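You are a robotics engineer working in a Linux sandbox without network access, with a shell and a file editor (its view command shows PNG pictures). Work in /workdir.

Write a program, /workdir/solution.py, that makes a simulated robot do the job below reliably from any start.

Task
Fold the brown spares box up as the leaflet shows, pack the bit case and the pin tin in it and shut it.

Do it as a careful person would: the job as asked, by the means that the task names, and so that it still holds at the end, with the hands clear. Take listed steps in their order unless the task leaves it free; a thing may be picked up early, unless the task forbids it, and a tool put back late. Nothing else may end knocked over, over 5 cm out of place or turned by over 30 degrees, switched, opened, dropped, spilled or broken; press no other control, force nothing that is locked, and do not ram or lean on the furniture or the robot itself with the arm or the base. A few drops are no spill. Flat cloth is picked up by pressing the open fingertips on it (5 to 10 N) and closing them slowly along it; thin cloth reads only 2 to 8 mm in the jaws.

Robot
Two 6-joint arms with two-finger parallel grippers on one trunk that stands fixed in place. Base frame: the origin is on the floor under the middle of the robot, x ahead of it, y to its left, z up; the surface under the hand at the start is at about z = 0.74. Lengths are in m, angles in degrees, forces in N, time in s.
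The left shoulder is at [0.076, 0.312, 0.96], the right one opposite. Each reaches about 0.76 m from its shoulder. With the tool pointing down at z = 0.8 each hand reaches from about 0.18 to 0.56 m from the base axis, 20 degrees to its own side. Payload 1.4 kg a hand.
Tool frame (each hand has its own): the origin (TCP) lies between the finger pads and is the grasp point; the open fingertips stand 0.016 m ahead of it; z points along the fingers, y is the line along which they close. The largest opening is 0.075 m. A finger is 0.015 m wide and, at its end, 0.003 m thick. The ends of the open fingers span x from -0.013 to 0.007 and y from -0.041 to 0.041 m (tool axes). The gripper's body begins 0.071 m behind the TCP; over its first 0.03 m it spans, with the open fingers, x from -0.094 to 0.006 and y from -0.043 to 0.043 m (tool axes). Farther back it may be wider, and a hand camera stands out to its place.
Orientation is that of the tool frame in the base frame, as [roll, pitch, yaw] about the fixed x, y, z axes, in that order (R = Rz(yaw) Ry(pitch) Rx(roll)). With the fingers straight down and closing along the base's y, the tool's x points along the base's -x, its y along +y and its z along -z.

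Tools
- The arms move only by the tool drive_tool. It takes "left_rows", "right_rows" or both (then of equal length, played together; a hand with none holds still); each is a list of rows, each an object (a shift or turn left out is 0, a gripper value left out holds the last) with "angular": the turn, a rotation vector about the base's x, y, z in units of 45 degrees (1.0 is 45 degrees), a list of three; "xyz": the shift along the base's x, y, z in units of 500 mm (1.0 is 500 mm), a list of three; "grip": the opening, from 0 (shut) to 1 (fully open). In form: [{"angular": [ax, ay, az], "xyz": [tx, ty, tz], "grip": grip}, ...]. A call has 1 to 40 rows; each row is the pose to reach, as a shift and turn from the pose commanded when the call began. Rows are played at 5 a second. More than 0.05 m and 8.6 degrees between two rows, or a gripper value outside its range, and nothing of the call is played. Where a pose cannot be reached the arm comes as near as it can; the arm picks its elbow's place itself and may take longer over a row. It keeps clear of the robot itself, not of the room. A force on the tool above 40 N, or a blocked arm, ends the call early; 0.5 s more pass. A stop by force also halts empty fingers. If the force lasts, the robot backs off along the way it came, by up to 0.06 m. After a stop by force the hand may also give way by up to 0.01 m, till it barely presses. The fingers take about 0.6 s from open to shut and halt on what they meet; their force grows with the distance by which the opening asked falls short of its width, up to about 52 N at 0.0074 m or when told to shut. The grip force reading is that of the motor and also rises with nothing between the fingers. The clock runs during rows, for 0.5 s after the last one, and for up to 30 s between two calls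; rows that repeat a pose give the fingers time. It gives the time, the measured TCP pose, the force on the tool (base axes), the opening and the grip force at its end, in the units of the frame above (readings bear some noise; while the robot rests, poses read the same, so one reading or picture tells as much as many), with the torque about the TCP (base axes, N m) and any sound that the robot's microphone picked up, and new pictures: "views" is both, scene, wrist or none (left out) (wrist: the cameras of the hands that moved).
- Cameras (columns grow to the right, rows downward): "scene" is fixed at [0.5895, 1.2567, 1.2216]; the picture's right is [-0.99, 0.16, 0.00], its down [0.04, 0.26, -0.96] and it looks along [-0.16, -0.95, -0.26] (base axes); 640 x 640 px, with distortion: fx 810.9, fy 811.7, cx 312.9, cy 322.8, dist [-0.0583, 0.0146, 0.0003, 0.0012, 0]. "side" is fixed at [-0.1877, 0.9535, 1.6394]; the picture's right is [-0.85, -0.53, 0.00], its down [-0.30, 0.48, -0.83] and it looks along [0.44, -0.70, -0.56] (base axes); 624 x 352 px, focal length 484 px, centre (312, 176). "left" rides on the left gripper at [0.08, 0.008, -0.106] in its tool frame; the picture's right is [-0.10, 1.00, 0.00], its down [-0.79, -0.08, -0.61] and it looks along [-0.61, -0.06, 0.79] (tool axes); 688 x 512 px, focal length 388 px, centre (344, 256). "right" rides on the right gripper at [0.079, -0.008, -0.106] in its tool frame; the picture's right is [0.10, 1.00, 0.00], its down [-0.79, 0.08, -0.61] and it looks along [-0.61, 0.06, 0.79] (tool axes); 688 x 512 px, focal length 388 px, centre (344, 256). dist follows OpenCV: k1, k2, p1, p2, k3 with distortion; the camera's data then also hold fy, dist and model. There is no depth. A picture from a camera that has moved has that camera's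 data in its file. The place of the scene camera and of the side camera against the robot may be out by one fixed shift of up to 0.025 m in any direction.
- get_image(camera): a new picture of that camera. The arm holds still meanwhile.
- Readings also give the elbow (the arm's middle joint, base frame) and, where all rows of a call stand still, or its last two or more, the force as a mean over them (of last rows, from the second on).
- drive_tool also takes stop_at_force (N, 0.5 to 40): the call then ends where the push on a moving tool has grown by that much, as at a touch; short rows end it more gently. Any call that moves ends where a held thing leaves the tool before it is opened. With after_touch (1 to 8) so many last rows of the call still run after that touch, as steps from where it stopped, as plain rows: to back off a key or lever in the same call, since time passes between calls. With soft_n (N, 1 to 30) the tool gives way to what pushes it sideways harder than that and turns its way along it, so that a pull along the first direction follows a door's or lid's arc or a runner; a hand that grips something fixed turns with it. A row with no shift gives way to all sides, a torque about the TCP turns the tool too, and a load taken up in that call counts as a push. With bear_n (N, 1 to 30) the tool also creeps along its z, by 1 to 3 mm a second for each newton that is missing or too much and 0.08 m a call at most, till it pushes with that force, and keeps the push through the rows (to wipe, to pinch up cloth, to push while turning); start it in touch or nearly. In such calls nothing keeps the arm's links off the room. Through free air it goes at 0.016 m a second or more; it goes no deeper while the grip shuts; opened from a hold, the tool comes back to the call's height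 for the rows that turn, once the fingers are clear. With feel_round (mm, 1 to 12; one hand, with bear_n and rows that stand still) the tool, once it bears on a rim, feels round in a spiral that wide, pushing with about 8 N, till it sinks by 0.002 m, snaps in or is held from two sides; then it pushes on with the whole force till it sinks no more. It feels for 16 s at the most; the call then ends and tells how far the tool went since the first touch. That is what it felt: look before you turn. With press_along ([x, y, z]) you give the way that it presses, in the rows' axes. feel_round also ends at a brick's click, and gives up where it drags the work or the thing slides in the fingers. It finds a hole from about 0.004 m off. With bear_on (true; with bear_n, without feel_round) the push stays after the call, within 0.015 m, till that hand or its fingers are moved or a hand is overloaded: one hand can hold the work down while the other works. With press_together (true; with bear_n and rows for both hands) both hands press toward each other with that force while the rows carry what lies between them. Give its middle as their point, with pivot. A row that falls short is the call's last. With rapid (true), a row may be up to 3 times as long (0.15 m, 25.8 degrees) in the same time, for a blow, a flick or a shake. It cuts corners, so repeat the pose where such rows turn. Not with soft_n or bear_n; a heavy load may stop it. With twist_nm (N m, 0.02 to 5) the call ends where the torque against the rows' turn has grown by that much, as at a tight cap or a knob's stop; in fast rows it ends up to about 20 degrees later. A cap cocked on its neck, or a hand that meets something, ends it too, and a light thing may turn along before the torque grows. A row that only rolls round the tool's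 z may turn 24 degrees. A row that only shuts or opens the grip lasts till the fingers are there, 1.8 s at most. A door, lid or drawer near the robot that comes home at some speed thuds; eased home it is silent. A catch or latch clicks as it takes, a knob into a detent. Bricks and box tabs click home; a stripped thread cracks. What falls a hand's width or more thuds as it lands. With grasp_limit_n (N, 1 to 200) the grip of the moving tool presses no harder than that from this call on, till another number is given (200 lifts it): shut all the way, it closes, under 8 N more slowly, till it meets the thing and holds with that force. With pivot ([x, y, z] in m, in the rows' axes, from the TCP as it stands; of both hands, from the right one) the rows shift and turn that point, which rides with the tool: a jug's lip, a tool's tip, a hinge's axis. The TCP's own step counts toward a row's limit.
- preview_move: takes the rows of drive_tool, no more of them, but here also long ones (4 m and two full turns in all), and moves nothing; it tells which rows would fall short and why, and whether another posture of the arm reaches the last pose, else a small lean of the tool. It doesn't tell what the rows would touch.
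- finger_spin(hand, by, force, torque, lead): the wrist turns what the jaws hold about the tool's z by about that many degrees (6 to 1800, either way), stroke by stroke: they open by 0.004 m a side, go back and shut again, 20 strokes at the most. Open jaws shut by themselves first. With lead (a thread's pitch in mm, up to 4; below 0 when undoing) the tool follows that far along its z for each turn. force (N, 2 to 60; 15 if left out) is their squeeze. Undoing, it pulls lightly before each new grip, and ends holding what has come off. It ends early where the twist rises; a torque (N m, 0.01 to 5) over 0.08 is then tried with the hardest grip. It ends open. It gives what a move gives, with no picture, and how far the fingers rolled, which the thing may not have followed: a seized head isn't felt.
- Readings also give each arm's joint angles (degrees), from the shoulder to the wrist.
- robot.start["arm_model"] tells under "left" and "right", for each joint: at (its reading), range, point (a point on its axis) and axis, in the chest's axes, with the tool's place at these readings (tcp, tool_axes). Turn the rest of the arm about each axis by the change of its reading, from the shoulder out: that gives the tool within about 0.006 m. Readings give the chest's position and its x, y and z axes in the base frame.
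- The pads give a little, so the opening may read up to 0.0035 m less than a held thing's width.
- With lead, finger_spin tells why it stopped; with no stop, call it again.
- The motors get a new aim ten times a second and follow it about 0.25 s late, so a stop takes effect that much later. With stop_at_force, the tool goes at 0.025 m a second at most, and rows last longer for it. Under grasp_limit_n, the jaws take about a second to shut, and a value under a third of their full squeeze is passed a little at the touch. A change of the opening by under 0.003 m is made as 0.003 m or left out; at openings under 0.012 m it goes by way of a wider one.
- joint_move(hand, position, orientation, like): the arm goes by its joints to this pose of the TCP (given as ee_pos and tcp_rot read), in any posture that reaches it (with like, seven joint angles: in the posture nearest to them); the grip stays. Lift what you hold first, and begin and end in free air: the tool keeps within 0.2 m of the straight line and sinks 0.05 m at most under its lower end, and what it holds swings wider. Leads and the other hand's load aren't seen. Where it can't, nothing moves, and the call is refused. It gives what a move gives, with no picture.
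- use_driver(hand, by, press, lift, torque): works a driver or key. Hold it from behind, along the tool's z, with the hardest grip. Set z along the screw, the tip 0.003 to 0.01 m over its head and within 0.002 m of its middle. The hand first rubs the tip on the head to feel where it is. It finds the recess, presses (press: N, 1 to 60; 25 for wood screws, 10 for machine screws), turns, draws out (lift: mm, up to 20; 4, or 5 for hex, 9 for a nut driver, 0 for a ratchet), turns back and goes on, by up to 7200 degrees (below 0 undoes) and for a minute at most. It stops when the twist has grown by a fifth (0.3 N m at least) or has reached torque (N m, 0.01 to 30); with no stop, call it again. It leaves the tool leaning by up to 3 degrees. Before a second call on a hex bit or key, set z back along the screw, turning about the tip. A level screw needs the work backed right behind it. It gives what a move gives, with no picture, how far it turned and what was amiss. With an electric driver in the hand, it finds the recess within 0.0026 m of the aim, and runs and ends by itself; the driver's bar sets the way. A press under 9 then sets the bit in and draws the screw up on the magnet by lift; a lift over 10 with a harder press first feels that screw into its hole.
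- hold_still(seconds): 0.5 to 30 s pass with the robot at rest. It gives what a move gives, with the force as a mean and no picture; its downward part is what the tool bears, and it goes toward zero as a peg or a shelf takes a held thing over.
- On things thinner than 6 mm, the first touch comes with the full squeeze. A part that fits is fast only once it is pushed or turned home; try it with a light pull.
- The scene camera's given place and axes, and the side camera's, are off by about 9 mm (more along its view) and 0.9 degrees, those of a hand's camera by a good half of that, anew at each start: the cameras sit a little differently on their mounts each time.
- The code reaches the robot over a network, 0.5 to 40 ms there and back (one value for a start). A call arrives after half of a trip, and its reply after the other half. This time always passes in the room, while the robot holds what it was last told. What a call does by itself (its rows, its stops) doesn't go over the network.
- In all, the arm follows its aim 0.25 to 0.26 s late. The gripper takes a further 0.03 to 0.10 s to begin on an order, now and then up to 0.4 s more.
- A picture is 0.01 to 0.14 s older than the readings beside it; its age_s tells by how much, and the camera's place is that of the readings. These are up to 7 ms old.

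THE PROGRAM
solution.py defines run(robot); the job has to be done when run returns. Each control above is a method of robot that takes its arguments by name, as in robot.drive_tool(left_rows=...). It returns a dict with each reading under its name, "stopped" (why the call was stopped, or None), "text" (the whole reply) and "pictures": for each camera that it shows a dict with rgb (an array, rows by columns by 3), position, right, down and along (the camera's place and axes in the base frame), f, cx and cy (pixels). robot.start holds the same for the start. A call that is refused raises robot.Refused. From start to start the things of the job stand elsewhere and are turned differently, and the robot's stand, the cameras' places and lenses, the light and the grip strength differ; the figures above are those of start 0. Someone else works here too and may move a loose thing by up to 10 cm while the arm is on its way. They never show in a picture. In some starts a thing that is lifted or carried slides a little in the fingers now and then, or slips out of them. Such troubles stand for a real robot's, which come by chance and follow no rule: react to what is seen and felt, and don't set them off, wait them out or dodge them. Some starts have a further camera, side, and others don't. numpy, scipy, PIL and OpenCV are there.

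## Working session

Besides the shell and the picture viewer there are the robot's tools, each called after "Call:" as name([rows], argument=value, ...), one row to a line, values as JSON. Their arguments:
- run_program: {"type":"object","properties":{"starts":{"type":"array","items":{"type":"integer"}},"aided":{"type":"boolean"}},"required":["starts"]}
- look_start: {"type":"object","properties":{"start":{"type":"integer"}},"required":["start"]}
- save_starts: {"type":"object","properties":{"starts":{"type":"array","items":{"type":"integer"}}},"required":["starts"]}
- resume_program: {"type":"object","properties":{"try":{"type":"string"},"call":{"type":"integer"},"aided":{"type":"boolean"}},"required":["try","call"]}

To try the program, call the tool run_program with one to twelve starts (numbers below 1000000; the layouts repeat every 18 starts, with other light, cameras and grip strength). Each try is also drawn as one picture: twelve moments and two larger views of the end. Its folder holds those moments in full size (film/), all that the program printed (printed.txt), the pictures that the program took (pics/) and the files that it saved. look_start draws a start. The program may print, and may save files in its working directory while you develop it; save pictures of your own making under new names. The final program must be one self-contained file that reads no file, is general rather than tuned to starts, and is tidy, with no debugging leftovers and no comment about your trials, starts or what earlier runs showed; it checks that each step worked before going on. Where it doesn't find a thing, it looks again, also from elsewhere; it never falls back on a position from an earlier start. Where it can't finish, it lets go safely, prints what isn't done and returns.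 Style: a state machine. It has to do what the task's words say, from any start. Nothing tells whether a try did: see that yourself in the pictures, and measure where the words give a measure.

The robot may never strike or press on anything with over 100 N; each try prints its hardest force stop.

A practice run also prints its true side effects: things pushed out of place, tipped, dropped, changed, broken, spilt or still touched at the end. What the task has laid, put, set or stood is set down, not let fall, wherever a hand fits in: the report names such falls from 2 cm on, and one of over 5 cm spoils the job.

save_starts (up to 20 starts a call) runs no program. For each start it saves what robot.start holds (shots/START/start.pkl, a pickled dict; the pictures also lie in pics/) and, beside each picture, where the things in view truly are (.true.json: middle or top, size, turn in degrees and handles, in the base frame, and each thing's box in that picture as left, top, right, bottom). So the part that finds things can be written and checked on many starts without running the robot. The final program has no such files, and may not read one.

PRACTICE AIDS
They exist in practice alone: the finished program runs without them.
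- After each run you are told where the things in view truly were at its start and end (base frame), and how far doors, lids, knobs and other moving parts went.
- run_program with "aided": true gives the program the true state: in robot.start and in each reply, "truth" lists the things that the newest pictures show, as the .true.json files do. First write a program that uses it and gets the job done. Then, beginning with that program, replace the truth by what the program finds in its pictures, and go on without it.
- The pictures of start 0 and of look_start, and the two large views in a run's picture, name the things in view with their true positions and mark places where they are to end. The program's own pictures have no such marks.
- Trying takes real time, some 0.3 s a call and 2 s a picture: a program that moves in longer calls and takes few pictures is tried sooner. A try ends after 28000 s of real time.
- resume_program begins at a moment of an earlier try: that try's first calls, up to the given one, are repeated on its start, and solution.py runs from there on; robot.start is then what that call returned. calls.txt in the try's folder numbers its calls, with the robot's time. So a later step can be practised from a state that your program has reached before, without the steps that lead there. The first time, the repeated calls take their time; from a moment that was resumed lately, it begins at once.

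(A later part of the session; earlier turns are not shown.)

```bash
cd /workdir; cat > /tmp/a.py <<'E'
import json,pickle,glob
import numpy as np
from PIL import Image
for s in range(18):
    print('---',s)
    seen={}
    for f in glob.glob(f'shots/{s}/pics/*.true.json'):
        for t in json.load(open(f))['things']:
            seen[t['name']]=t
    for k,t in sorted(seen.items()):
        t=dict(t); t.pop('box',None); t.pop('name'); t.pop('tilt',None);t.pop('foot_top_z',None)
        print(k,t)
d=pickle.load(open('shots/0/start.pkl','rb'))
for k,v in d.items():
    if k!='pictures': print(k,v)
print(d['pictures'].keys())
W=Image.new('RGB',(6*400,3*400))
for s in range(18):
    W.paste(Image.open(f'shots/{s}/pics/000_scene.png').resize((400,400)),(s%6*400,s//6*400))
W.save('/tmp/all.png')
E
python3 /tmp/a.py
```

```text
--- 0
bit case {'centre': [0.669, -0.234, 0.749], 'size': [0.074, 0.046, 0.018], 'yaw': -85.0}
box leaflet {'centre': [0.584, -0.551, 0.873], 'size': [0.42, 0.193, 0.265], 'yaw': -92.0}
brown spares box {'centre': [0.333, 0.03, 0.741], 'size': [0.183, 0.123, 0.003], 'yaw': -121.0}
brown spares box inside {'top': [0.334, 0.029, 0.743], 'size': [0.156, 0.086], 'yaw': -121.0}
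brown spares box left front ear {'centre': [0.317, 0.171, 0.741], 'handles': [[0.295, 0.174, 0.741]], 'moves': 'turns', 'axis': [0.51, 0.86, 0.0], 'pivot': [0.341, 0.158, 0.741], 'now': -0.0, 'shut_open': [90.0, 0.0]}
brown spares box right lid wing {'centre': [0.422, -0.142, 0.741], 'handles': [[0.424, -0.156, 0.741]], 'moves': 'turns', 'axis': [-0.86, 0.51, 0.0], 'pivot': [0.428, -0.127, 0.741], 'now': 0.0, 'shut_open': [90.0, 0.0]}
pin tin {'centre': [0.52, 0.149, 0.749], 'size': [0.062, 0.042, 0.018], 'yaw': 22.0}
--- 1
bit case {'centre': [0.448, -0.266, 0.749], 'size': [0.074, 0.046, 0.018], 'yaw': -175.0}
box leaflet {'centre': [0.533, -0.546, 0.873], 'size': [0.42, 0.193, 0.265], 'yaw': -94.0}
brown spares box {'centre': [0.407, -0.049, 0.741], 'size': [0.183, 0.123, 0.003], 'yaw': -94.0}
brown spares box back wall {'centre': [0.49, -0.055, 0.741], 'moves': 'turns', 'axis': [-0.06, -1.0, 0.0], 'pivot': [0.469, -0.053, 0.741], 'now': -0.0, 'shut_open': [90.0, 0.0]}
brown spares box front wall {'centre': [0.324, -0.044, 0.741], 'moves': 'turns', 'axis': [0.06, 1.0, 0.0], 'pivot': [0.346, -0.045, 0.741], 'now': -0.0, 'shut_open': [90.0, 0.0]}
brown spares box inner wall {'centre': [0.275, -0.041, 0.741], 'handles': [[0.262, -0.04, 0.741]], 'moves': 'turns', 'axis': [0.06, 1.0, 0.0], 'pivot': [0.296, -0.042, 0.741], 'now': 0.0, 'shut_open': [90.0, 0.0]}
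brown spares box inside {'top': [0.409, -0.049, 0.743], 'size': [0.156, 0.086], 'yaw': -94.0}
brown spares box left front ear {'centre': [0.329, 0.069, 0.741], 'handles': [[0.308, 0.061, 0.741]], 'moves': 'turns', 'axis': [0.06, 1.0, 0.0], 'pivot': [0.356, 0.068, 0.741], 'now': -0.0, 'shut_open': [90.0, 0.0]}
brown spares box left side {'centre': [0.414, 0.064, 0.741], 'moves': 'turns', 'axis': [1.0, -0.06, 0.0], 'pivot': [0.413, 0.042, 0.741], 'now': 0.0, 'shut_open': [90.0, 0.0]}
brown spares box lid {'centre': [0.568, -0.06, 0.741], 'moves': 'turns', 'axis': [-0.06, -1.0, 0.0], 'pivot': [0.511, -0.056, 0.741], 'now': -0.0, 'shut_open': [90.0, 0.0]}
brown spares box right back ear {'centre': [0.482, -0.167, 0.741], 'handles': [[0.501, -0.164, 0.741]], 'moves': 'turns', 'axis': [-0.06, -1.0, 0.0], 'pivot': [0.458, -0.167, 0.741], 'now': 0.0, 'shut_open': [90.0, 0.0]}
brown spares box right front ear {'centre': [0.315, -0.157, 0.741], 'handles': [[0.294, -0.151, 0.741]], 'moves': 'turns', 'axis': [0.06, 1.0, 0.0], 'pivot': [0.342, -0.159, 0.741], 'now': -0.0, 'shut_open': [90.0, 0.0]}
brown spares box right lid wing {'centre': [0.564, -0.162, 0.741], 'handles': [[0.573, -0.174, 0.741]], 'moves': 'turns', 'axis': [-1.0, 0.06, 0.0], 'pivot': [0.563, -0.146, 0.741], 'now': 0.0, 'shut_open': [90.0, 0.0]}
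brown spares box right side {'centre': [0.4, -0.162, 0.741], 'moves': 'turns', 'axis': [-1.0, 0.06, 0.0], 'pivot': [0.401, -0.141, 0.741], 'now': 0.0, 'shut_open': [90.0, 0.0]}
brown spares box wall top {'centre': [0.299, -0.042, 0.741], 'moves': 'turns', 'axis': [0.06, 1.0, 0.0], 'pivot': [0.303, -0.043, 0.741], 'now': -0.0, 'shut_open': [90.0, 0.0]}
pin tin {'centre': [0.47, 0.129, 0.749], 'size': [0.062, 0.042, 0.018], 'yaw': 23.0}
--- 2
bit case {'centre': [0.367, -0.245, 0.749], 'size': [0.074, 0.046, 0.018], 'yaw': 76.0}
brown spares box {'centre': [0.296, -0.055, 0.741], 'size': [0.183, 0.123, 0.003], 'yaw': -71.0}
brown spares box back wall {'centre': [0.375, -0.028, 0.741], 'moves': 'turns', 'axis': [0.33, -0.95, 0.0], 'pivot': [0.354, -0.035, 0.741], 'now': -0.0, 'shut_open': [90.0, 0.0]}
brown spares box front wall {'centre': [0.217, -0.082, 0.741], 'moves': 'turns', 'axis': [-0.33, 0.95, 0.0], 'pivot': [0.238, -0.075, 0.741], 'now': -0.0, 'shut_open': [90.0, 0.0]}
brown spares box inner wall {'centre': [0.171, -0.098, 0.741], 'handles': [[0.158, -0.102, 0.741]], 'moves': 'turns', 'axis': [-0.33, 0.95, 0.0], 'pivot': [0.191, -0.091, 0.741], 'now': 0.0, 'shut_open': [90.0, 0.0]}
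brown spares box inside {'top': [0.298, -0.054, 0.743], 'size': [0.156, 0.086], 'yaw': -71.0}
brown spares box left back ear {'centre': [0.337, 0.079, 0.741], 'handles': [[0.357, 0.077, 0.741]], 'moves': 'turns', 'axis': [0.33, -0.95, 0.0], 'pivot': [0.314, 0.072, 0.741], 'now': 0.0, 'shut_open': [90.0, 0.0]}
brown spares box left front ear {'centre': [0.179, 0.024, 0.741], 'handles': [[0.162, 0.009, 0.741]], 'moves': 'turns', 'axis': [-0.33, 0.95, 0.0], 'pivot': [0.204, 0.034, 0.741], 'now': -0.0, 'shut_open': [90.0, 0.0]}
brown spares box left side {'centre': [0.259, 0.052, 0.741], 'moves': 'turns', 'axis': [0.95, 0.33, 0.0], 'pivot': [0.266, 0.032, 0.741], 'now': 0.0, 'shut_open': [90.0, 0.0]}
brown spares box lid {'centre': [0.449, -0.002, 0.741], 'moves': 'turns', 'axis': [0.33, -0.95, 0.0], 'pivot': [0.395, -0.021, 0.741], 'now': -0.0, 'shut_open': [90.0, 0.0]}
brown spares box right back ear {'centre': [0.411, -0.134, 0.741], 'handles': [[0.427, -0.125, 0.741]], 'moves': 'turns', 'axis': [0.33, -0.95, 0.0], 'pivot': [0.388, -0.143, 0.741], 'now': 0.0, 'shut_open': [90.0, 0.0]}
brown spares box right front ear {'centre': [0.252, -0.189, 0.741], 'handles': [[0.231, -0.192, 0.741]], 'moves': 'turns', 'axis': [-0.33, 0.95, 0.0], 'pivot': [0.278, -0.181, 0.741], 'now': -0.0, 'shut_open': [90.0, 0.0]}
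brown spares box right lid wing {'centre': [0.484, -0.098, 0.741], 'handles': [[0.497, -0.106, 0.741]], 'moves': 'turns', 'axis': [-0.95, -0.33, 0.0], 'pivot': [0.477, -0.084, 0.741], 'now': 0.0, 'shut_open': [90.0, 0.0]}
brown spares box right side {'centre': [0.333, -0.162, 0.741], 'moves': 'turns', 'axis': [-0.95, -0.33, 0.0], 'pivot': [0.326, -0.141, 0.741], 'now': 0.0, 'shut_open': [90.0, 0.0]}
brown spares box wall top {'centre': [0.194, -0.09, 0.741], 'moves': 'turns', 'axis': [-0.33, 0.95, 0.0], 'pivot': [0.197, -0.089, 0.741], 'now': -0.0, 'shut_open': [90.0, 0.0]}
pin tin {'centre': [0.408, 0.18, 0.749], 'size': [0.062, 0.042, 0.018], 'yaw': 64.0}
--- 3
bit case {'centre': [0.298, -0.153, 0.749], 'size': [0.074, 0.046, 0.018], 'yaw': -121.0}
brown spares box {'centre': [0.297, 0.082, 0.741], 'size': [0.183, 0.123, 0.003], 'yaw': -94.0}
brown spares box back wall {'centre': [0.38, 0.076, 0.741], 'moves': 'turns', 'axis': [-0.07, -1.0, 0.0], 'pivot': [0.358, 0.077, 0.741], 'now': -0.0, 'shut_open': [90.0, 0.0]}
brown spares box front wall {'centre': [0.214, 0.088, 0.741], 'moves': 'turns', 'axis': [0.07, 1.0, 0.0], 'pivot': [0.236, 0.086, 0.741], 'now': -0.0, 'shut_open': [90.0, 0.0]}
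brown spares box inner wall {'centre': [0.165, 0.092, 0.741], 'handles': [[0.152, 0.092, 0.741]], 'moves': 'turns', 'axis': [0.07, 1.0, 0.0], 'pivot': [0.186, 0.09, 0.741], 'now': 0.0, 'shut_open': [90.0, 0.0]}
brown spares box inside {'top': [0.299, 0.082, 0.743], 'size': [0.156, 0.086], 'yaw': -94.0}
brown spares box left back ear {'centre': [0.388, 0.189, 0.741], 'handles': [[0.405, 0.179, 0.741]], 'moves': 'turns', 'axis': [-0.07, -1.0, 0.0], 'pivot': [0.363, 0.191, 0.741], 'now': 0.0, 'shut_open': [90.0, 0.0]}
brown spares box left side {'centre': [0.305, 0.195, 0.741], 'moves': 'turns', 'axis': [1.0, -0.07, 0.0], 'pivot': [0.304, 0.173, 0.741], 'now': 0.0, 'shut_open': [90.0, 0.0]}
brown spares box lid {'centre': [0.458, 0.07, 0.741], 'moves': 'turns', 'axis': [-0.07, -1.0, 0.0], 'pivot': [0.401, 0.074, 0.741], 'now': -0.0, 'shut_open': [90.0, 0.0]}
brown spares box lid flap {'centre': [0.531, 0.065, 0.741], 'handles': [[0.541, 0.064, 0.741]], 'moves': 'turns', 'axis': [-0.07, -1.0, 0.0], 'pivot': [0.514, 0.066, 0.741], 'now': 0.0, 'shut_open': [90.0, 0.0]}
brown spares box right back ear {'centre': [0.371, -0.037, 0.741], 'handles': [[0.39, -0.034, 0.741]], 'moves': 'turns', 'axis': [-0.07, -1.0, 0.0], 'pivot': [0.347, -0.036, 0.741], 'now': 0.0, 'shut_open': [90.0, 0.0]}
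brown spares box right front ear {'centre': [0.204, -0.025, 0.741], 'handles': [[0.183, -0.019, 0.741]], 'moves': 'turns', 'axis': [0.07, 1.0, 0.0], 'pivot': [0.231, -0.027, 0.741], 'now': -0.0, 'shut_open': [90.0, 0.0]}
brown spares box right lid wing {'centre': [0.453, -0.032, 0.741], 'handles': [[0.462, -0.044, 0.741]], 'moves': 'turns', 'axis': [-1.0, 0.07, 0.0], 'pivot': [0.452, -0.017, 0.741], 'now': 0.0, 'shut_open': [90.0, 0.0]}
brown spares box right side {'centre': [0.289, -0.031, 0.741], 'moves': 'turns', 'axis': [-1.0, 0.07, 0.0], 'pivot': [0.29, -0.009, 0.741], 'now': 0.0, 'shut_open': [90.0, 0.0]}
brown spares box wall top {'centre': [0.189, 0.09, 0.741], 'moves': 'turns', 'axis': [0.07, 1.0, 0.0], 'pivot': [0.193, 0.09, 0.741], 'now': -0.0, 'shut_open': [90.0, 0.0]}
pin tin {'centre': [0.485, 0.367, 0.749], 'size': [0.062, 0.042, 0.018], 'yaw': 105.0}
--- 4
bit case {'centre': [0.621, -0.22, 0.749], 'size': [0.074, 0.046, 0.018], 'yaw': -168.0}
box leaflet {'centre': [0.626, -0.512, 0.873], 'size': [0.42, 0.193, 0.265], 'yaw': -91.0}
brown spares box {'centre': [0.465, -0.073, 0.741], 'size': [0.183, 0.123, 0.003], 'yaw': -85.0}
brown spares box back wall {'centre': [0.548, -0.066, 0.741], 'moves': 'turns', 'axis': [0.09, -1.0, 0.0], 'pivot': [0.526, -0.068, 0.741], 'now': -0.0, 'shut_open': [90.0, 0.0]}
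brown spares box front wall {'centre': [0.382, -0.081, 0.741], 'moves': 'turns', 'axis': [-0.09, 1.0, 0.0], 'pivot': [0.403, -0.079, 0.741], 'now': -0.0, 'shut_open': [90.0, 0.0]}
brown spares box inner wall {'centre': [0.333, -0.085, 0.741], 'handles': [[0.32, -0.087, 0.741]], 'moves': 'turns', 'axis': [-0.09, 1.0, 0.0], 'pivot': [0.354, -0.083, 0.741], 'now': 0.0, 'shut_open': [90.0, 0.0]}
brown spares box inside {'top': [0.466, -0.073, 0.743], 'size': [0.156, 0.086], 'yaw': -85.0}
brown spares box left back ear {'centre': [0.537, 0.046, 0.741], 'handles': [[0.556, 0.039, 0.741]], 'moves': 'turns', 'axis': [0.09, -1.0, 0.0], 'pivot': [0.512, 0.045, 0.741], 'now': 0.0, 'shut_open': [90.0, 0.0]}
brown spares box left front ear {'centre': [0.37, 0.031, 0.741], 'handles': [[0.35, 0.021, 0.741]], 'moves': 'turns', 'axis': [-0.09, 1.0, 0.0], 'pivot': [0.396, 0.035, 0.741], 'now': -0.0, 'shut_open': [90.0, 0.0]}
brown spares box left lid wing {'centre': [0.619, 0.044, 0.741], 'handles': [[0.627, 0.056, 0.741]], 'moves': 'turns', 'axis': [1.0, 0.09, 0.0], 'pivot': [0.618, 0.028, 0.741], 'now': 0.0, 'shut_open': [90.0, 0.0]}
brown spares box left side {'centre': [0.454, 0.039, 0.741], 'moves': 'turns', 'axis': [1.0, 0.09, 0.0], 'pivot': [0.456, 0.018, 0.741], 'now': 0.0, 'shut_open': [90.0, 0.0]}
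brown spares box right front ear {'centre': [0.39, -0.194, 0.741], 'handles': [[0.369, -0.191, 0.741]], 'moves': 'turns', 'axis': [-0.09, 1.0, 0.0], 'pivot': [0.417, -0.192, 0.741], 'now': -0.0, 'shut_open': [90.0, 0.0]}
brown spares box right side {'centre': [0.475, -0.186, 0.741], 'moves': 'turns', 'axis': [-1.0, -0.09, 0.0], 'pivot': [0.473, -0.165, 0.741], 'now': 0.0, 'shut_open': [90.0, 0.0]}
brown spares box wall top {'centre': [0.357, -0.083, 0.741], 'moves': 'turns', 'axis': [-0.09, 1.0, 0.0], 'pivot': [0.36, -0.083, 0.741], 'now': -0.0, 'shut_open': [90.0, 0.0]}
pin tin {'centre': [0.529, 0.251, 0.749], 'size': [0.062, 0.042, 0.018], 'yaw': -38.0}
--- 5
bit case {'centre': [0.534, -0.186, 0.749], 'size': [0.074, 0.046, 0.018], 'yaw': 158.0}
box leaflet {'centre': [0.539, -0.505, 0.873], 'size': [0.42, 0.193, 0.265], 'yaw': -90.0}
brown spares box {'centre': [0.348, -0.004, 0.741], 'size': [0.183, 0.123, 0.003], 'yaw': -66.0}
brown spares box inside {'top': [0.35, -0.003, 0.743], 'size': [0.156, 0.086], 'yaw': -66.0}
brown spares box left back ear {'centre': [0.377, 0.133, 0.741], 'handles': [[0.397, 0.132, 0.741]], 'moves': 'turns', 'axis': [0.41, -0.91, 0.0], 'pivot': [0.354, 0.124, 0.741], 'now': 0.0, 'shut_open': [90.0, 0.0]}
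brown spares box left lid wing {'centre': [0.455, 0.157, 0.741], 'handles': [[0.459, 0.172, 0.741]], 'moves': 'turns', 'axis': [0.91, 0.41, 0.0], 'pivot': [0.459, 0.142, 0.741], 'now': 0.0, 'shut_open': [90.0, 0.0]}
brown spares box right front ear {'centre': [0.317, -0.142, 0.741], 'handles': [[0.297, -0.147, 0.741]], 'moves': 'turns', 'axis': [-0.41, 0.91, 0.0], 'pivot': [0.342, -0.132, 0.741], 'now': -0.0, 'shut_open': [90.0, 0.0]}
pin tin {'centre': [0.512, 0.21, 0.749], 'size': [0.062, 0.042, 0.018], 'yaw': -118.0}
--- 6
bit case {'centre': [0.641, -0.097, 0.749], 'size': [0.074, 0.046, 0.018], 'yaw': -43.0}
brown spares box {'centre': [0.332, -0.014, 0.741], 'size': [0.183, 0.123, 0.003], 'yaw': -87.0}
brown spares box back wall {'centre': [0.415, -0.01, 0.741], 'moves': 'turns', 'axis': [0.05, -1.0, 0.0], 'pivot': [0.394, -0.011, 0.741], 'now': -0.0, 'shut_open': [90.0, 0.0]}
brown spares box front wall {'centre': [0.249, -0.018, 0.741], 'moves': 'turns', 'axis': [-0.05, 1.0, 0.0], 'pivot': [0.27, -0.017, 0.741], 'now': -0.0, 'shut_open': [90.0, 0.0]}
brown spares box inner wall {'centre': [0.2, -0.02, 0.741], 'handles': [[0.186, -0.021, 0.741]], 'moves': 'turns', 'axis': [-0.05, 1.0, 0.0], 'pivot': [0.221, -0.019, 0.741], 'now': 0.0, 'shut_open': [90.0, 0.0]}
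brown spares box inside {'top': [0.334, -0.014, 0.743], 'size': [0.156, 0.086], 'yaw': -87.0}
brown spares box left back ear {'centre': [0.409, 0.102, 0.741], 'handles': [[0.428, 0.094, 0.741]], 'moves': 'turns', 'axis': [0.05, -1.0, 0.0], 'pivot': [0.385, 0.102, 0.741], 'now': 0.0, 'shut_open': [90.0, 0.0]}
brown spares box left front ear {'centre': [0.242, 0.095, 0.741], 'handles': [[0.221, 0.085, 0.741]], 'moves': 'turns', 'axis': [-0.05, 1.0, 0.0], 'pivot': [0.269, 0.097, 0.741], 'now': -0.0, 'shut_open': [90.0, 0.0]}
brown spares box left side {'centre': [0.327, 0.099, 0.741], 'moves': 'turns', 'axis': [1.0, 0.05, 0.0], 'pivot': [0.328, 0.077, 0.741], 'now': 0.0, 'shut_open': [90.0, 0.0]}
brown spares box lid {'centre': [0.493, -0.007, 0.741], 'moves': 'turns', 'axis': [0.05, -1.0, 0.0], 'pivot': [0.436, -0.009, 0.741], 'now': -0.0, 'shut_open': [90.0, 0.0]}
brown spares box right back ear {'centre': [0.42, -0.123, 0.741], 'handles': [[0.437, -0.118, 0.741]], 'moves': 'turns', 'axis': [0.05, -1.0, 0.0], 'pivot': [0.395, -0.125, 0.741], 'now': 0.0, 'shut_open': [90.0, 0.0]}
brown spares box right front ear {'centre': [0.252, -0.131, 0.741], 'handles': [[0.231, -0.128, 0.741]], 'moves': 'turns', 'axis': [-0.05, 1.0, 0.0], 'pivot': [0.279, -0.13, 0.741], 'now': -0.0, 'shut_open': [90.0, 0.0]}
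brown spares box right lid wing {'centre': [0.5, -0.109, 0.741], 'handles': [[0.511, -0.12, 0.741]], 'moves': 'turns', 'axis': [-1.0, -0.05, 0.0], 'pivot': [0.497, -0.094, 0.741], 'now': 0.0, 'shut_open': [90.0, 0.0]}
brown spares box right side {'centre': [0.337, -0.127, 0.741], 'moves': 'turns', 'axis': [-1.0, -0.05, 0.0], 'pivot': [0.336, -0.106, 0.741], 'now': 0.0, 'shut_open': [90.0, 0.0]}
< truncated lines 100-200 >
...-0.1, -0.99, 0.0], 'pivot': [0.512, 0.035, 0.741], 'now': 0.0, 'shut_open': [90.0, 0.0]}
brown spares box right side {'centre': [0.284, -0.055, 0.741], 'moves': 'turns', 'axis': [-0.99, 0.1, 0.0], 'pivot': [0.286, -0.033, 0.741], 'now': 0.0, 'shut_open': [90.0, 0.0]}
brown spares box wall top {'centre': [0.188, 0.069, 0.741], 'moves': 'turns', 'axis': [0.1, 0.99, 0.0], 'pivot': [0.191, 0.069, 0.741], 'now': -0.0, 'shut_open': [90.0, 0.0]}
pin tin {'centre': [0.35, 0.321, 0.749], 'size': [0.062, 0.042, 0.018], 'yaw': 86.0}
--- 13
bit case {'centre': [0.317, -0.242, 0.749], 'size': [0.074, 0.046, 0.018], 'yaw': 148.0}
brown spares box {'centre': [0.371, 0.125, 0.741], 'size': [0.183, 0.123, 0.003], 'yaw': -70.0}
brown spares box back wall {'centre': [0.449, 0.154, 0.741], 'moves': 'turns', 'axis': [0.35, -0.94, 0.0], 'pivot': [0.429, 0.146, 0.741], 'now': -0.0, 'shut_open': [90.0, 0.0]}
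brown spares box front wall {'centre': [0.293, 0.096, 0.741], 'moves': 'turns', 'axis': [-0.35, 0.94, 0.0], 'pivot': [0.313, 0.103, 0.741], 'now': -0.0, 'shut_open': [90.0, 0.0]}
brown spares box inner wall {'centre': [0.247, 0.079, 0.741], 'handles': [[0.235, 0.074, 0.741]], 'moves': 'turns', 'axis': [-0.35, 0.94, 0.0], 'pivot': [0.267, 0.086, 0.741], 'now': 0.0, 'shut_open': [90.0, 0.0]}
brown spares box inside {'top': [0.373, 0.125, 0.743], 'size': [0.156, 0.086], 'yaw': -70.0}
brown spares box left back ear {'centre': [0.409, 0.259, 0.741], 'handles': [[0.429, 0.257, 0.741]], 'moves': 'turns', 'axis': [0.35, -0.94, 0.0], 'pivot': [0.386, 0.252, 0.741], 'now': 0.0, 'shut_open': [90.0, 0.0]}
brown spares box left front ear {'centre': [0.252, 0.201, 0.741], 'handles': [[0.235, 0.185, 0.741]], 'moves': 'turns', 'axis': [-0.35, 0.94, 0.0], 'pivot': [0.277, 0.211, 0.741], 'now': -0.0, 'shut_open': [90.0, 0.0]}
brown spares box left lid wing {'centre': [0.489, 0.278, 0.741], 'handles': [[0.494, 0.292, 0.741]], 'moves': 'turns', 'axis': [0.94, 0.35, 0.0], 'pivot': [0.492, 0.262, 0.741], 'now': 0.0, 'shut_open': [90.0, 0.0]}
brown spares box left side {'centre': [0.332, 0.231, 0.741], 'moves': 'turns', 'axis': [0.94, 0.35, 0.0], 'pivot': [0.339, 0.21, 0.741], 'now': 0.0, 'shut_open': [90.0, 0.0]}
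brown spares box lid {'centre': [0.522, 0.181, 0.741], 'moves': 'turns', 'axis': [0.35, -0.94, 0.0], 'pivot': [0.469, 0.161, 0.741], 'now': -0.0, 'shut_open': [90.0, 0.0]}
brown spares box right back ear {'centre': [0.488, 0.047, 0.741], 'handles': [[0.503, 0.058, 0.741]], 'moves': 'turns', 'axis': [0.35, -0.94, 0.0], 'pivot': [0.465, 0.038, 0.741], 'now': 0.0, 'shut_open': [90.0, 0.0]}
brown spares box right front ear {'centre': [0.33, -0.011, 0.741], 'handles': [[0.309, -0.014, 0.741]], 'moves': 'turns', 'axis': [-0.35, 0.94, 0.0], 'pivot': [0.356, -0.002, 0.741], 'now': -0.0, 'shut_open': [90.0, 0.0]}
brown spares box right side {'centre': [0.41, 0.019, 0.741], 'moves': 'turns', 'axis': [-0.94, -0.35, 0.0], 'pivot': [0.403, 0.039, 0.741], 'now': 0.0, 'shut_open': [90.0, 0.0]}
brown spares box wall top {'centre': [0.27, 0.087, 0.741], 'moves': 'turns', 'axis': [-0.35, 0.94, 0.0], 'pivot': [0.273, 0.088, 0.741], 'now': -0.0, 'shut_open': [90.0, 0.0]}
pin tin {'centre': [0.371, 0.335, 0.749], 'size': [0.062, 0.042, 0.018], 'yaw': 25.0}
--- 14
bit case {'centre': [0.466, -0.169, 0.749], 'size': [0.074, 0.046, 0.018], 'yaw': -170.0}
box leaflet {'centre': [0.461, -0.44, 0.873], 'size': [0.42, 0.193, 0.265], 'yaw': -85.0}
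brown spares box {'centre': [0.382, 0.069, 0.741], 'size': [0.183, 0.123, 0.003], 'yaw': -96.0}
brown spares box inside {'top': [0.384, 0.069, 0.743], 'size': [0.156, 0.086], 'yaw': -96.0}
brown spares box left front ear {'centre': [0.31, 0.191, 0.741], 'handles': [[0.288, 0.184, 0.741]], 'moves': 'turns', 'axis': [0.11, 0.99, 0.0], 'pivot': [0.337, 0.188, 0.741], 'now': -0.0, 'shut_open': [90.0, 0.0]}
brown spares box left side {'centre': [0.395, 0.181, 0.741], 'moves': 'turns', 'axis': [0.99, -0.11, 0.0], 'pivot': [0.392, 0.16, 0.741], 'now': 0.0, 'shut_open': [90.0, 0.0]}
pin tin {'centre': [0.502, 0.244, 0.749], 'size': [0.062, 0.042, 0.018], 'yaw': 4.0}
--- 15
bit case {'centre': [0.552, -0.122, 0.749], 'size': [0.074, 0.046, 0.018], 'yaw': -91.0}
box leaflet {'centre': [0.431, -0.417, 0.873], 'size': [0.42, 0.193, 0.265], 'yaw': -104.0}
brown spares box {'centre': [0.307, 0.058, 0.741], 'size': [0.183, 0.123, 0.003], 'yaw': -107.0}
brown spares box back wall {'centre': [0.387, 0.034, 0.741], 'moves': 'turns', 'axis': [-0.29, -0.96, 0.0], 'pivot': [0.366, 0.041, 0.741], 'now': -0.0, 'shut_open': [90.0, 0.0]}
brown spares box front wall {'centre': [0.227, 0.082, 0.741], 'moves': 'turns', 'axis': [0.29, 0.96, 0.0], 'pivot': [0.248, 0.076, 0.741], 'now': -0.0, 'shut_open': [90.0, 0.0]}
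brown spares box inner wall {'centre': [0.18, 0.096, 0.741], 'handles': [[0.167, 0.1, 0.741]], 'moves': 'turns', 'axis': [0.29, 0.96, 0.0], 'pivot': [0.2, 0.09, 0.741], 'now': 0.0, 'shut_open': [90.0, 0.0]}
brown spares box inside {'top': [0.308, 0.058, 0.743], 'size': [0.156, 0.086], 'yaw': -107.0}
brown spares box left back ear {'centre': [0.418, 0.143, 0.741], 'handles': [[0.433, 0.129, 0.741]], 'moves': 'turns', 'axis': [-0.29, -0.96, 0.0], 'pivot': [0.395, 0.151, 0.741], 'now': 0.0, 'shut_open': [90.0, 0.0]}
brown spares box left front ear {'centre': [0.257, 0.191, 0.741], 'handles': [[0.235, 0.189, 0.741]], 'moves': 'turns', 'axis': [0.29, 0.96, 0.0], 'pivot': [0.284, 0.184, 0.741], 'now': -0.0, 'shut_open': [90.0, 0.0]}
brown spares box left lid wing {'centre': [0.493, 0.11, 0.741], 'handles': [[0.506, 0.118, 0.741]], 'moves': 'turns', 'axis': [0.96, -0.29, 0.0], 'pivot': [0.486, 0.095, 0.741], 'now': 0.0, 'shut_open': [90.0, 0.0]}
brown spares box left side {'centre': [0.339, 0.167, 0.741], 'moves': 'turns', 'axis': [0.96, -0.29, 0.0], 'pivot': [0.333, 0.146, 0.741], 'now': 0.0, 'shut_open': [90.0, 0.0]}
brown spares box lid {'centre': [0.461, 0.012, 0.741], 'moves': 'turns', 'axis': [-0.29, -0.96, 0.0], 'pivot': [0.407, 0.028, 0.741], 'now': -0.0, 'shut_open': [90.0, 0.0]}
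brown spares box right front ear {'centre': [0.193, -0.025, 0.741], 'handles': [[0.174, -0.015, 0.741]], 'moves': 'turns', 'axis': [0.29, 0.96, 0.0], 'pivot': [0.218, -0.034, 0.741], 'now': -0.0, 'shut_open': [90.0, 0.0]}
brown spares box right side {'centre': [0.274, -0.05, 0.741], 'moves': 'turns', 'axis': [-0.96, 0.29, 0.0], 'pivot': [0.28, -0.029, 0.741], 'now': 0.0, 'shut_open': [90.0, 0.0]}
brown spares box wall top {'centre': [0.203, 0.089, 0.741], 'moves': 'turns', 'axis': [0.29, 0.96, 0.0], 'pivot': [0.207, 0.088, 0.741], 'now': -0.0, 'shut_open': [90.0, 0.0]}
pin tin {'centre': [0.388, 0.241, 0.749], 'size': [0.062, 0.042, 0.018], 'yaw': 177.0}
--- 16
bit case {'centre': [0.644, -0.127, 0.749], 'size': [0.074, 0.046, 0.018], 'yaw': -88.0}
brown spares box {'centre': [0.354, -0.075, 0.741], 'size': [0.183, 0.123, 0.003], 'yaw': -67.0}
brown spares box back wall {'centre': [0.431, -0.043, 0.741], 'moves': 'turns', 'axis': [0.39, -0.92, 0.0], 'pivot': [0.411, -0.052, 0.741], 'now': -0.0, 'shut_open': [90.0, 0.0]}
brown spares box front wall {'centre': [0.278, -0.108, 0.741], 'moves': 'turns', 'axis': [-0.39, 0.92, 0.0], 'pivot': [0.298, -0.099, 0.741], 'now': -0.0, 'shut_open': [90.0, 0.0]}
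brown spares box inner wall {'centre': [0.232, -0.127, 0.741], 'handles': [[0.22, -0.132, 0.741]], 'moves': 'turns', 'axis': [-0.39, 0.92, 0.0], 'pivot': [0.252, -0.119, 0.741], 'now': 0.0, 'shut_open': [90.0, 0.0]}
brown spares box inside {'top': [0.356, -0.075, 0.743], 'size': [0.156, 0.086], 'yaw': -67.0}
brown spares box left back ear {'centre': [0.387, 0.061, 0.741], 'handles': [[0.407, 0.06, 0.741]], 'moves': 'turns', 'axis': [0.39, -0.92, 0.0], 'pivot': [0.364, 0.052, 0.741], 'now': 0.0, 'shut_open': [90.0, 0.0]}
brown spares box left front ear {'centre': [0.232, -0.004, 0.741], 'handles': [[0.216, -0.021, 0.741]], 'moves': 'turns', 'axis': [-0.39, 0.92, 0.0], 'pivot': [0.257, 0.007, 0.741], 'now': -0.0, 'shut_open': [90.0, 0.0]}
brown spares box left side {'centre': [0.311, 0.029, 0.741], 'moves': 'turns', 'axis': [0.92, 0.39, 0.0], 'pivot': [0.319, 0.009, 0.741], 'now': 0.0, 'shut_open': [90.0, 0.0]}
brown spares box lid {'centre': [0.503, -0.013, 0.741], 'moves': 'turns', 'axis': [0.39, -0.92, 0.0], 'pivot': [0.451, -0.035, 0.741], 'now': -0.0, 'shut_open': [90.0, 0.0]}
brown spares box right back ear {'centre': [0.474, -0.148, 0.741], 'handles': [[0.489, -0.137, 0.741]], 'moves': 'turns', 'axis': [0.39, -0.92, 0.0], 'pivot': [0.452, -0.158, 0.741], 'now': 0.0, 'shut_open': [90.0, 0.0]}
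brown spares box right front ear {'centre': [0.319, -0.213, 0.741], 'handles': [[0.299, -0.217, 0.741]], 'moves': 'turns', 'axis': [-0.39, 0.92, 0.0], 'pivot': [0.345, -0.203, 0.741], 'now': -0.0, 'shut_open': [90.0, 0.0]}
brown spares box right lid wing {'centre': [0.545, -0.107, 0.741], 'handles': [[0.559, -0.113, 0.741]], 'moves': 'turns', 'axis': [-0.92, -0.39, 0.0], 'pivot': [0.537, -0.093, 0.741], 'now': 0.0, 'shut_open': [90.0, 0.0]}
brown spares box right side {'centre': [0.398, -0.18, 0.741], 'moves': 'turns', 'axis': [-0.92, -0.39, 0.0], 'pivot': [0.39, -0.16, 0.741], 'now': 0.0, 'shut_open': [90.0, 0.0]}
brown spares box wall top {'centre': [0.255, -0.117, 0.741], 'moves': 'turns', 'axis': [-0.39, 0.92, 0.0], 'pivot': [0.258, -0.116, 0.741], 'now': -0.0, 'shut_open': [90.0, 0.0]}
pin tin {'centre': [0.542, 0.185, 0.749], 'size': [0.062, 0.042, 0.018], 'yaw': -17.0}
--- 17
bit case {'centre': [0.561, -0.224, 0.749], 'size': [0.074, 0.046, 0.018], 'yaw': 20.0}
box leaflet {'centre': [0.624, -0.506, 0.873], 'size': [0.42, 0.193, 0.265], 'yaw': -92.0}
brown spares box {'centre': [0.468, 0.057, 0.741], 'size': [0.183, 0.123, 0.003], 'yaw': -62.0}
brown spares box back wall {'centre': [0.541, 0.097, 0.741], 'moves': 'turns', 'axis': [0.47, -0.88, 0.0], 'pivot': [0.522, 0.087, 0.741], 'now': -0.0, 'shut_open': [90.0, 0.0]}
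brown spares box front wall {'centre': [0.395, 0.018, 0.741], 'moves': 'turns', 'axis': [-0.47, 0.88, 0.0], 'pivot': [0.414, 0.028, 0.741], 'now': -0.0, 'shut_open': [90.0, 0.0]}
brown spares box inner wall {'centre': [0.351, -0.005, 0.741], 'handles': [[0.34, -0.012, 0.741]], 'moves': 'turns', 'axis': [-0.47, 0.88, 0.0], 'pivot': [0.37, 0.005, 0.741], 'now': 0.0, 'shut_open': [90.0, 0.0]}
brown spares box inside {'top': [0.47, 0.058, 0.743], 'size': [0.156, 0.086], 'yaw': -62.0}
brown spares box left back ear {'centre': [0.487, 0.196, 0.741], 'handles': [[0.507, 0.197, 0.741]], 'moves': 'turns', 'axis': [0.47, -0.88, 0.0], 'pivot': [0.465, 0.185, 0.741], 'now': 0.0, 'shut_open': [90.0, 0.0]}
brown spares box left front ear {'centre': [0.339, 0.116, 0.741], 'handles': [[0.325, 0.099, 0.741]], 'moves': 'turns', 'axis': [-0.47, 0.88, 0.0], 'pivot': [0.363, 0.13, 0.741], 'now': -0.0, 'shut_open': [90.0, 0.0]}
brown spares box left lid wing {'centre': [0.564, 0.226, 0.741], 'handles': [[0.567, 0.24, 0.741]], 'moves': 'turns', 'axis': [0.88, 0.47, 0.0], 'pivot': [0.569, 0.211, 0.741], 'now': 0.0, 'shut_open': [90.0, 0.0]}
brown spares box left side {'centre': [0.414, 0.157, 0.741], 'moves': 'turns', 'axis': [0.88, 0.47, 0.0], 'pivot': [0.425, 0.138, 0.741], 'now': 0.0, 'shut_open': [90.0, 0.0]}
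brown spares box lid {'centre': [0.61, 0.134, 0.741], 'moves': 'turns', 'axis': [0.47, -0.88, 0.0], 'pivot': [0.56, 0.107, 0.741], 'now': -0.0, 'shut_open': [90.0, 0.0]}
brown spares box right front ear {'centre': [0.447, -0.082, 0.741], 'handles': [[0.426, -0.089, 0.741]], 'moves': 'turns', 'axis': [-0.47, 0.88, 0.0], 'pivot': [0.471, -0.07, 0.741], 'now': -0.0, 'shut_open': [90.0, 0.0]}
brown spares box right side {'centre': [0.522, -0.042, 0.741], 'moves': 'turns', 'axis': [-0.88, -0.47, 0.0], 'pivot': [0.512, -0.023, 0.741], 'now': 0.0, 'shut_open': [90.0, 0.0]}
brown spares box wall top {'centre': [0.373, 0.006, 0.741], 'moves': 'turns', 'axis': [-0.47, 0.88, 0.0], 'pivot': [0.376, 0.008, 0.741], 'now': -0.0, 'shut_open': [90.0, 0.0]}
pin tin {'centre': [0.419, 0.22, 0.749], 'size': [0.062, 0.042, 0.018], 'yaw': 113.0}
stopped None
text t: 0.0
left_ee_pos: [0.3281, 0.5283, 0.9528]
left_tcp_rot: [179.0, -0.1, 180.0]
left_force: [0.4, -0.4, 0.3]
left_moment: [0.02, -0.03, 0.0]
left_grip_width: 0.075
left_gripper_force: 0.1
left_joint angles: [-35.8, 25.1, 0.0, 80.0, 74.4, 90.9, -35.8]
left_elbow: [0.167, 0.3771, 1.1989]
right_ee_pos: [0.3292, -0.5262, 0.9511]
right_tcp_rot: [-179.4, 0.3, 179.9]
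right_force: [-0.8, -0.2, -0.2]
right_moment: [0.01, -0.01, 0.0]
right_grip_width: 0.075
right_gripper_force: 0.0
right_joint angles: [-35.7, 25.1, 0.0, 80.5, 73.9, 90.4, -35.6]
right_elbow: [0.1672, -0.3772, 1.1989]
chest position: [0.0002, -0.0, 0.96]
chest axes: [[1.0, 0.0, 0.0], [0.0, 1.0, 0.0], [0.0, 0.0, 1.0]]
t 0.0
left_ee_pos [0.3281, 0.5283, 0.9528]
left_tcp_rot [179.0, -0.1, 180.0]
left_force [0.4, -0.4, 0.3]
left_moment [0.02, -0.03, 0.0]
left_grip_width 0.075
left_gripper_force 0.1
left_joint angles [-35.8, 25.1, 0.0, 80.0, 74.4, 90.9, -35.8]
left_elbow [0.167, 0.3771, 1.1989]
right_ee_pos [0.3292, -0.5262, 0.9511]
right_tcp_rot [-179.4, 0.3, 179.9]
right_force [-0.8, -0.2, -0.2]
right_moment [0.01, -0.01, 0.0]
right_grip_width 0.075
right_gripper_force 0.0
right_joint angles [-35.7, 25.1, 0.0, 80.5, 73.9, 90.4, -35.6]
right_elbow [0.1672, -0.3772, 1.1989]
chest position [0.0002, -0.0, 0.96]
chest axes [[1.0, 0.0, 0.0], [0.0, 1.0, 0.0], [0.0, 0.0, 1.0]]
arm_model {'left': {'at': [-35.84, 25.12, 0.0, 79.98, 74.37, 90.88, -35.81], 'range': [[-148.0, 173.0], [-88.0, 118.0], [0.0, 0.0], [2.0, 175.0], [-88.0, 88.0], [2.0, 178.0], [-118.0, 118.0]], 'point': [[0.06, 0.3, -0.0409], [0.0762, 0.3117, 0.0], [0.0762, 0.3117, 0.0], [0.1671, 0.3773, 0.239], [0.3715, 0.525, 0.2331], [0.4041, 0.5485, 0.1595], [0.372, 0.526, 0.1238]], 'axis': [[0.0, 0.0, -1.0], [-0.5856, 0.8106, 0.0], [0.0, 0.0, 0.0], [-0.5856, 0.8106, 0.0], [-0.5856, 0.8106, 0.0], [0.8106, 0.5855, 0.0092], [0.0015, -0.0178, 0.9998]], 'slides': [False, False, False, False, False, False, False], 'tcp': [0.3278, 0.5283, -0.0071], 'tool_axes': [[-1.0, -0.0007, 0.0015], [-0.0007, 0.9998, 0.0178], [-0.0015, 0.0178, -0.9998]]}, 'right': {'at': [-35.69, 25.07, 0.0, 80.45, 73.89, 90.38, -35.63], 'range': [[-148.0, 173.0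], [-88.0, 118.0], [0.0, 0.0], [2.0, 175.0], [-88.0, 88.0], [2.0, 178.0], [-118.0, 118.0]], 'point': [[0.06, -0.3, -0.0409], [0.0763, -0.3116, 0.0], [0.0763, -0.3116, 0.0], [0.1671, -0.3769, 0.2391], [0.3719, -0.524, 0.2314], [0.4045, -0.5475, 0.1578], [0.3726, -0.5249, 0.1221]], 'axis': [[0.0, 0.0, 1.0], [0.5835, 0.8121, 0.0], [0.0, 0.0, 0.0], [0.5835, 0.8121, 0.0], [0.5835, 0.8121, 0.0], [-0.8121, 0.5834, -0.0102], [0.0045, -0.0113, -0.9999]], 'slides': [False, False, False, False, False, False, False], 'tcp': [0.3292, -0.5263, -0.0091], 'tool_axes': [[-1.0, 0.0011, -0.0045], [0.0011, 0.9999, -0.0113], [0.0045, -0.0113, -0.9999]]}}
dict_keys(['scene', 'right', 'left', 'side'])
```

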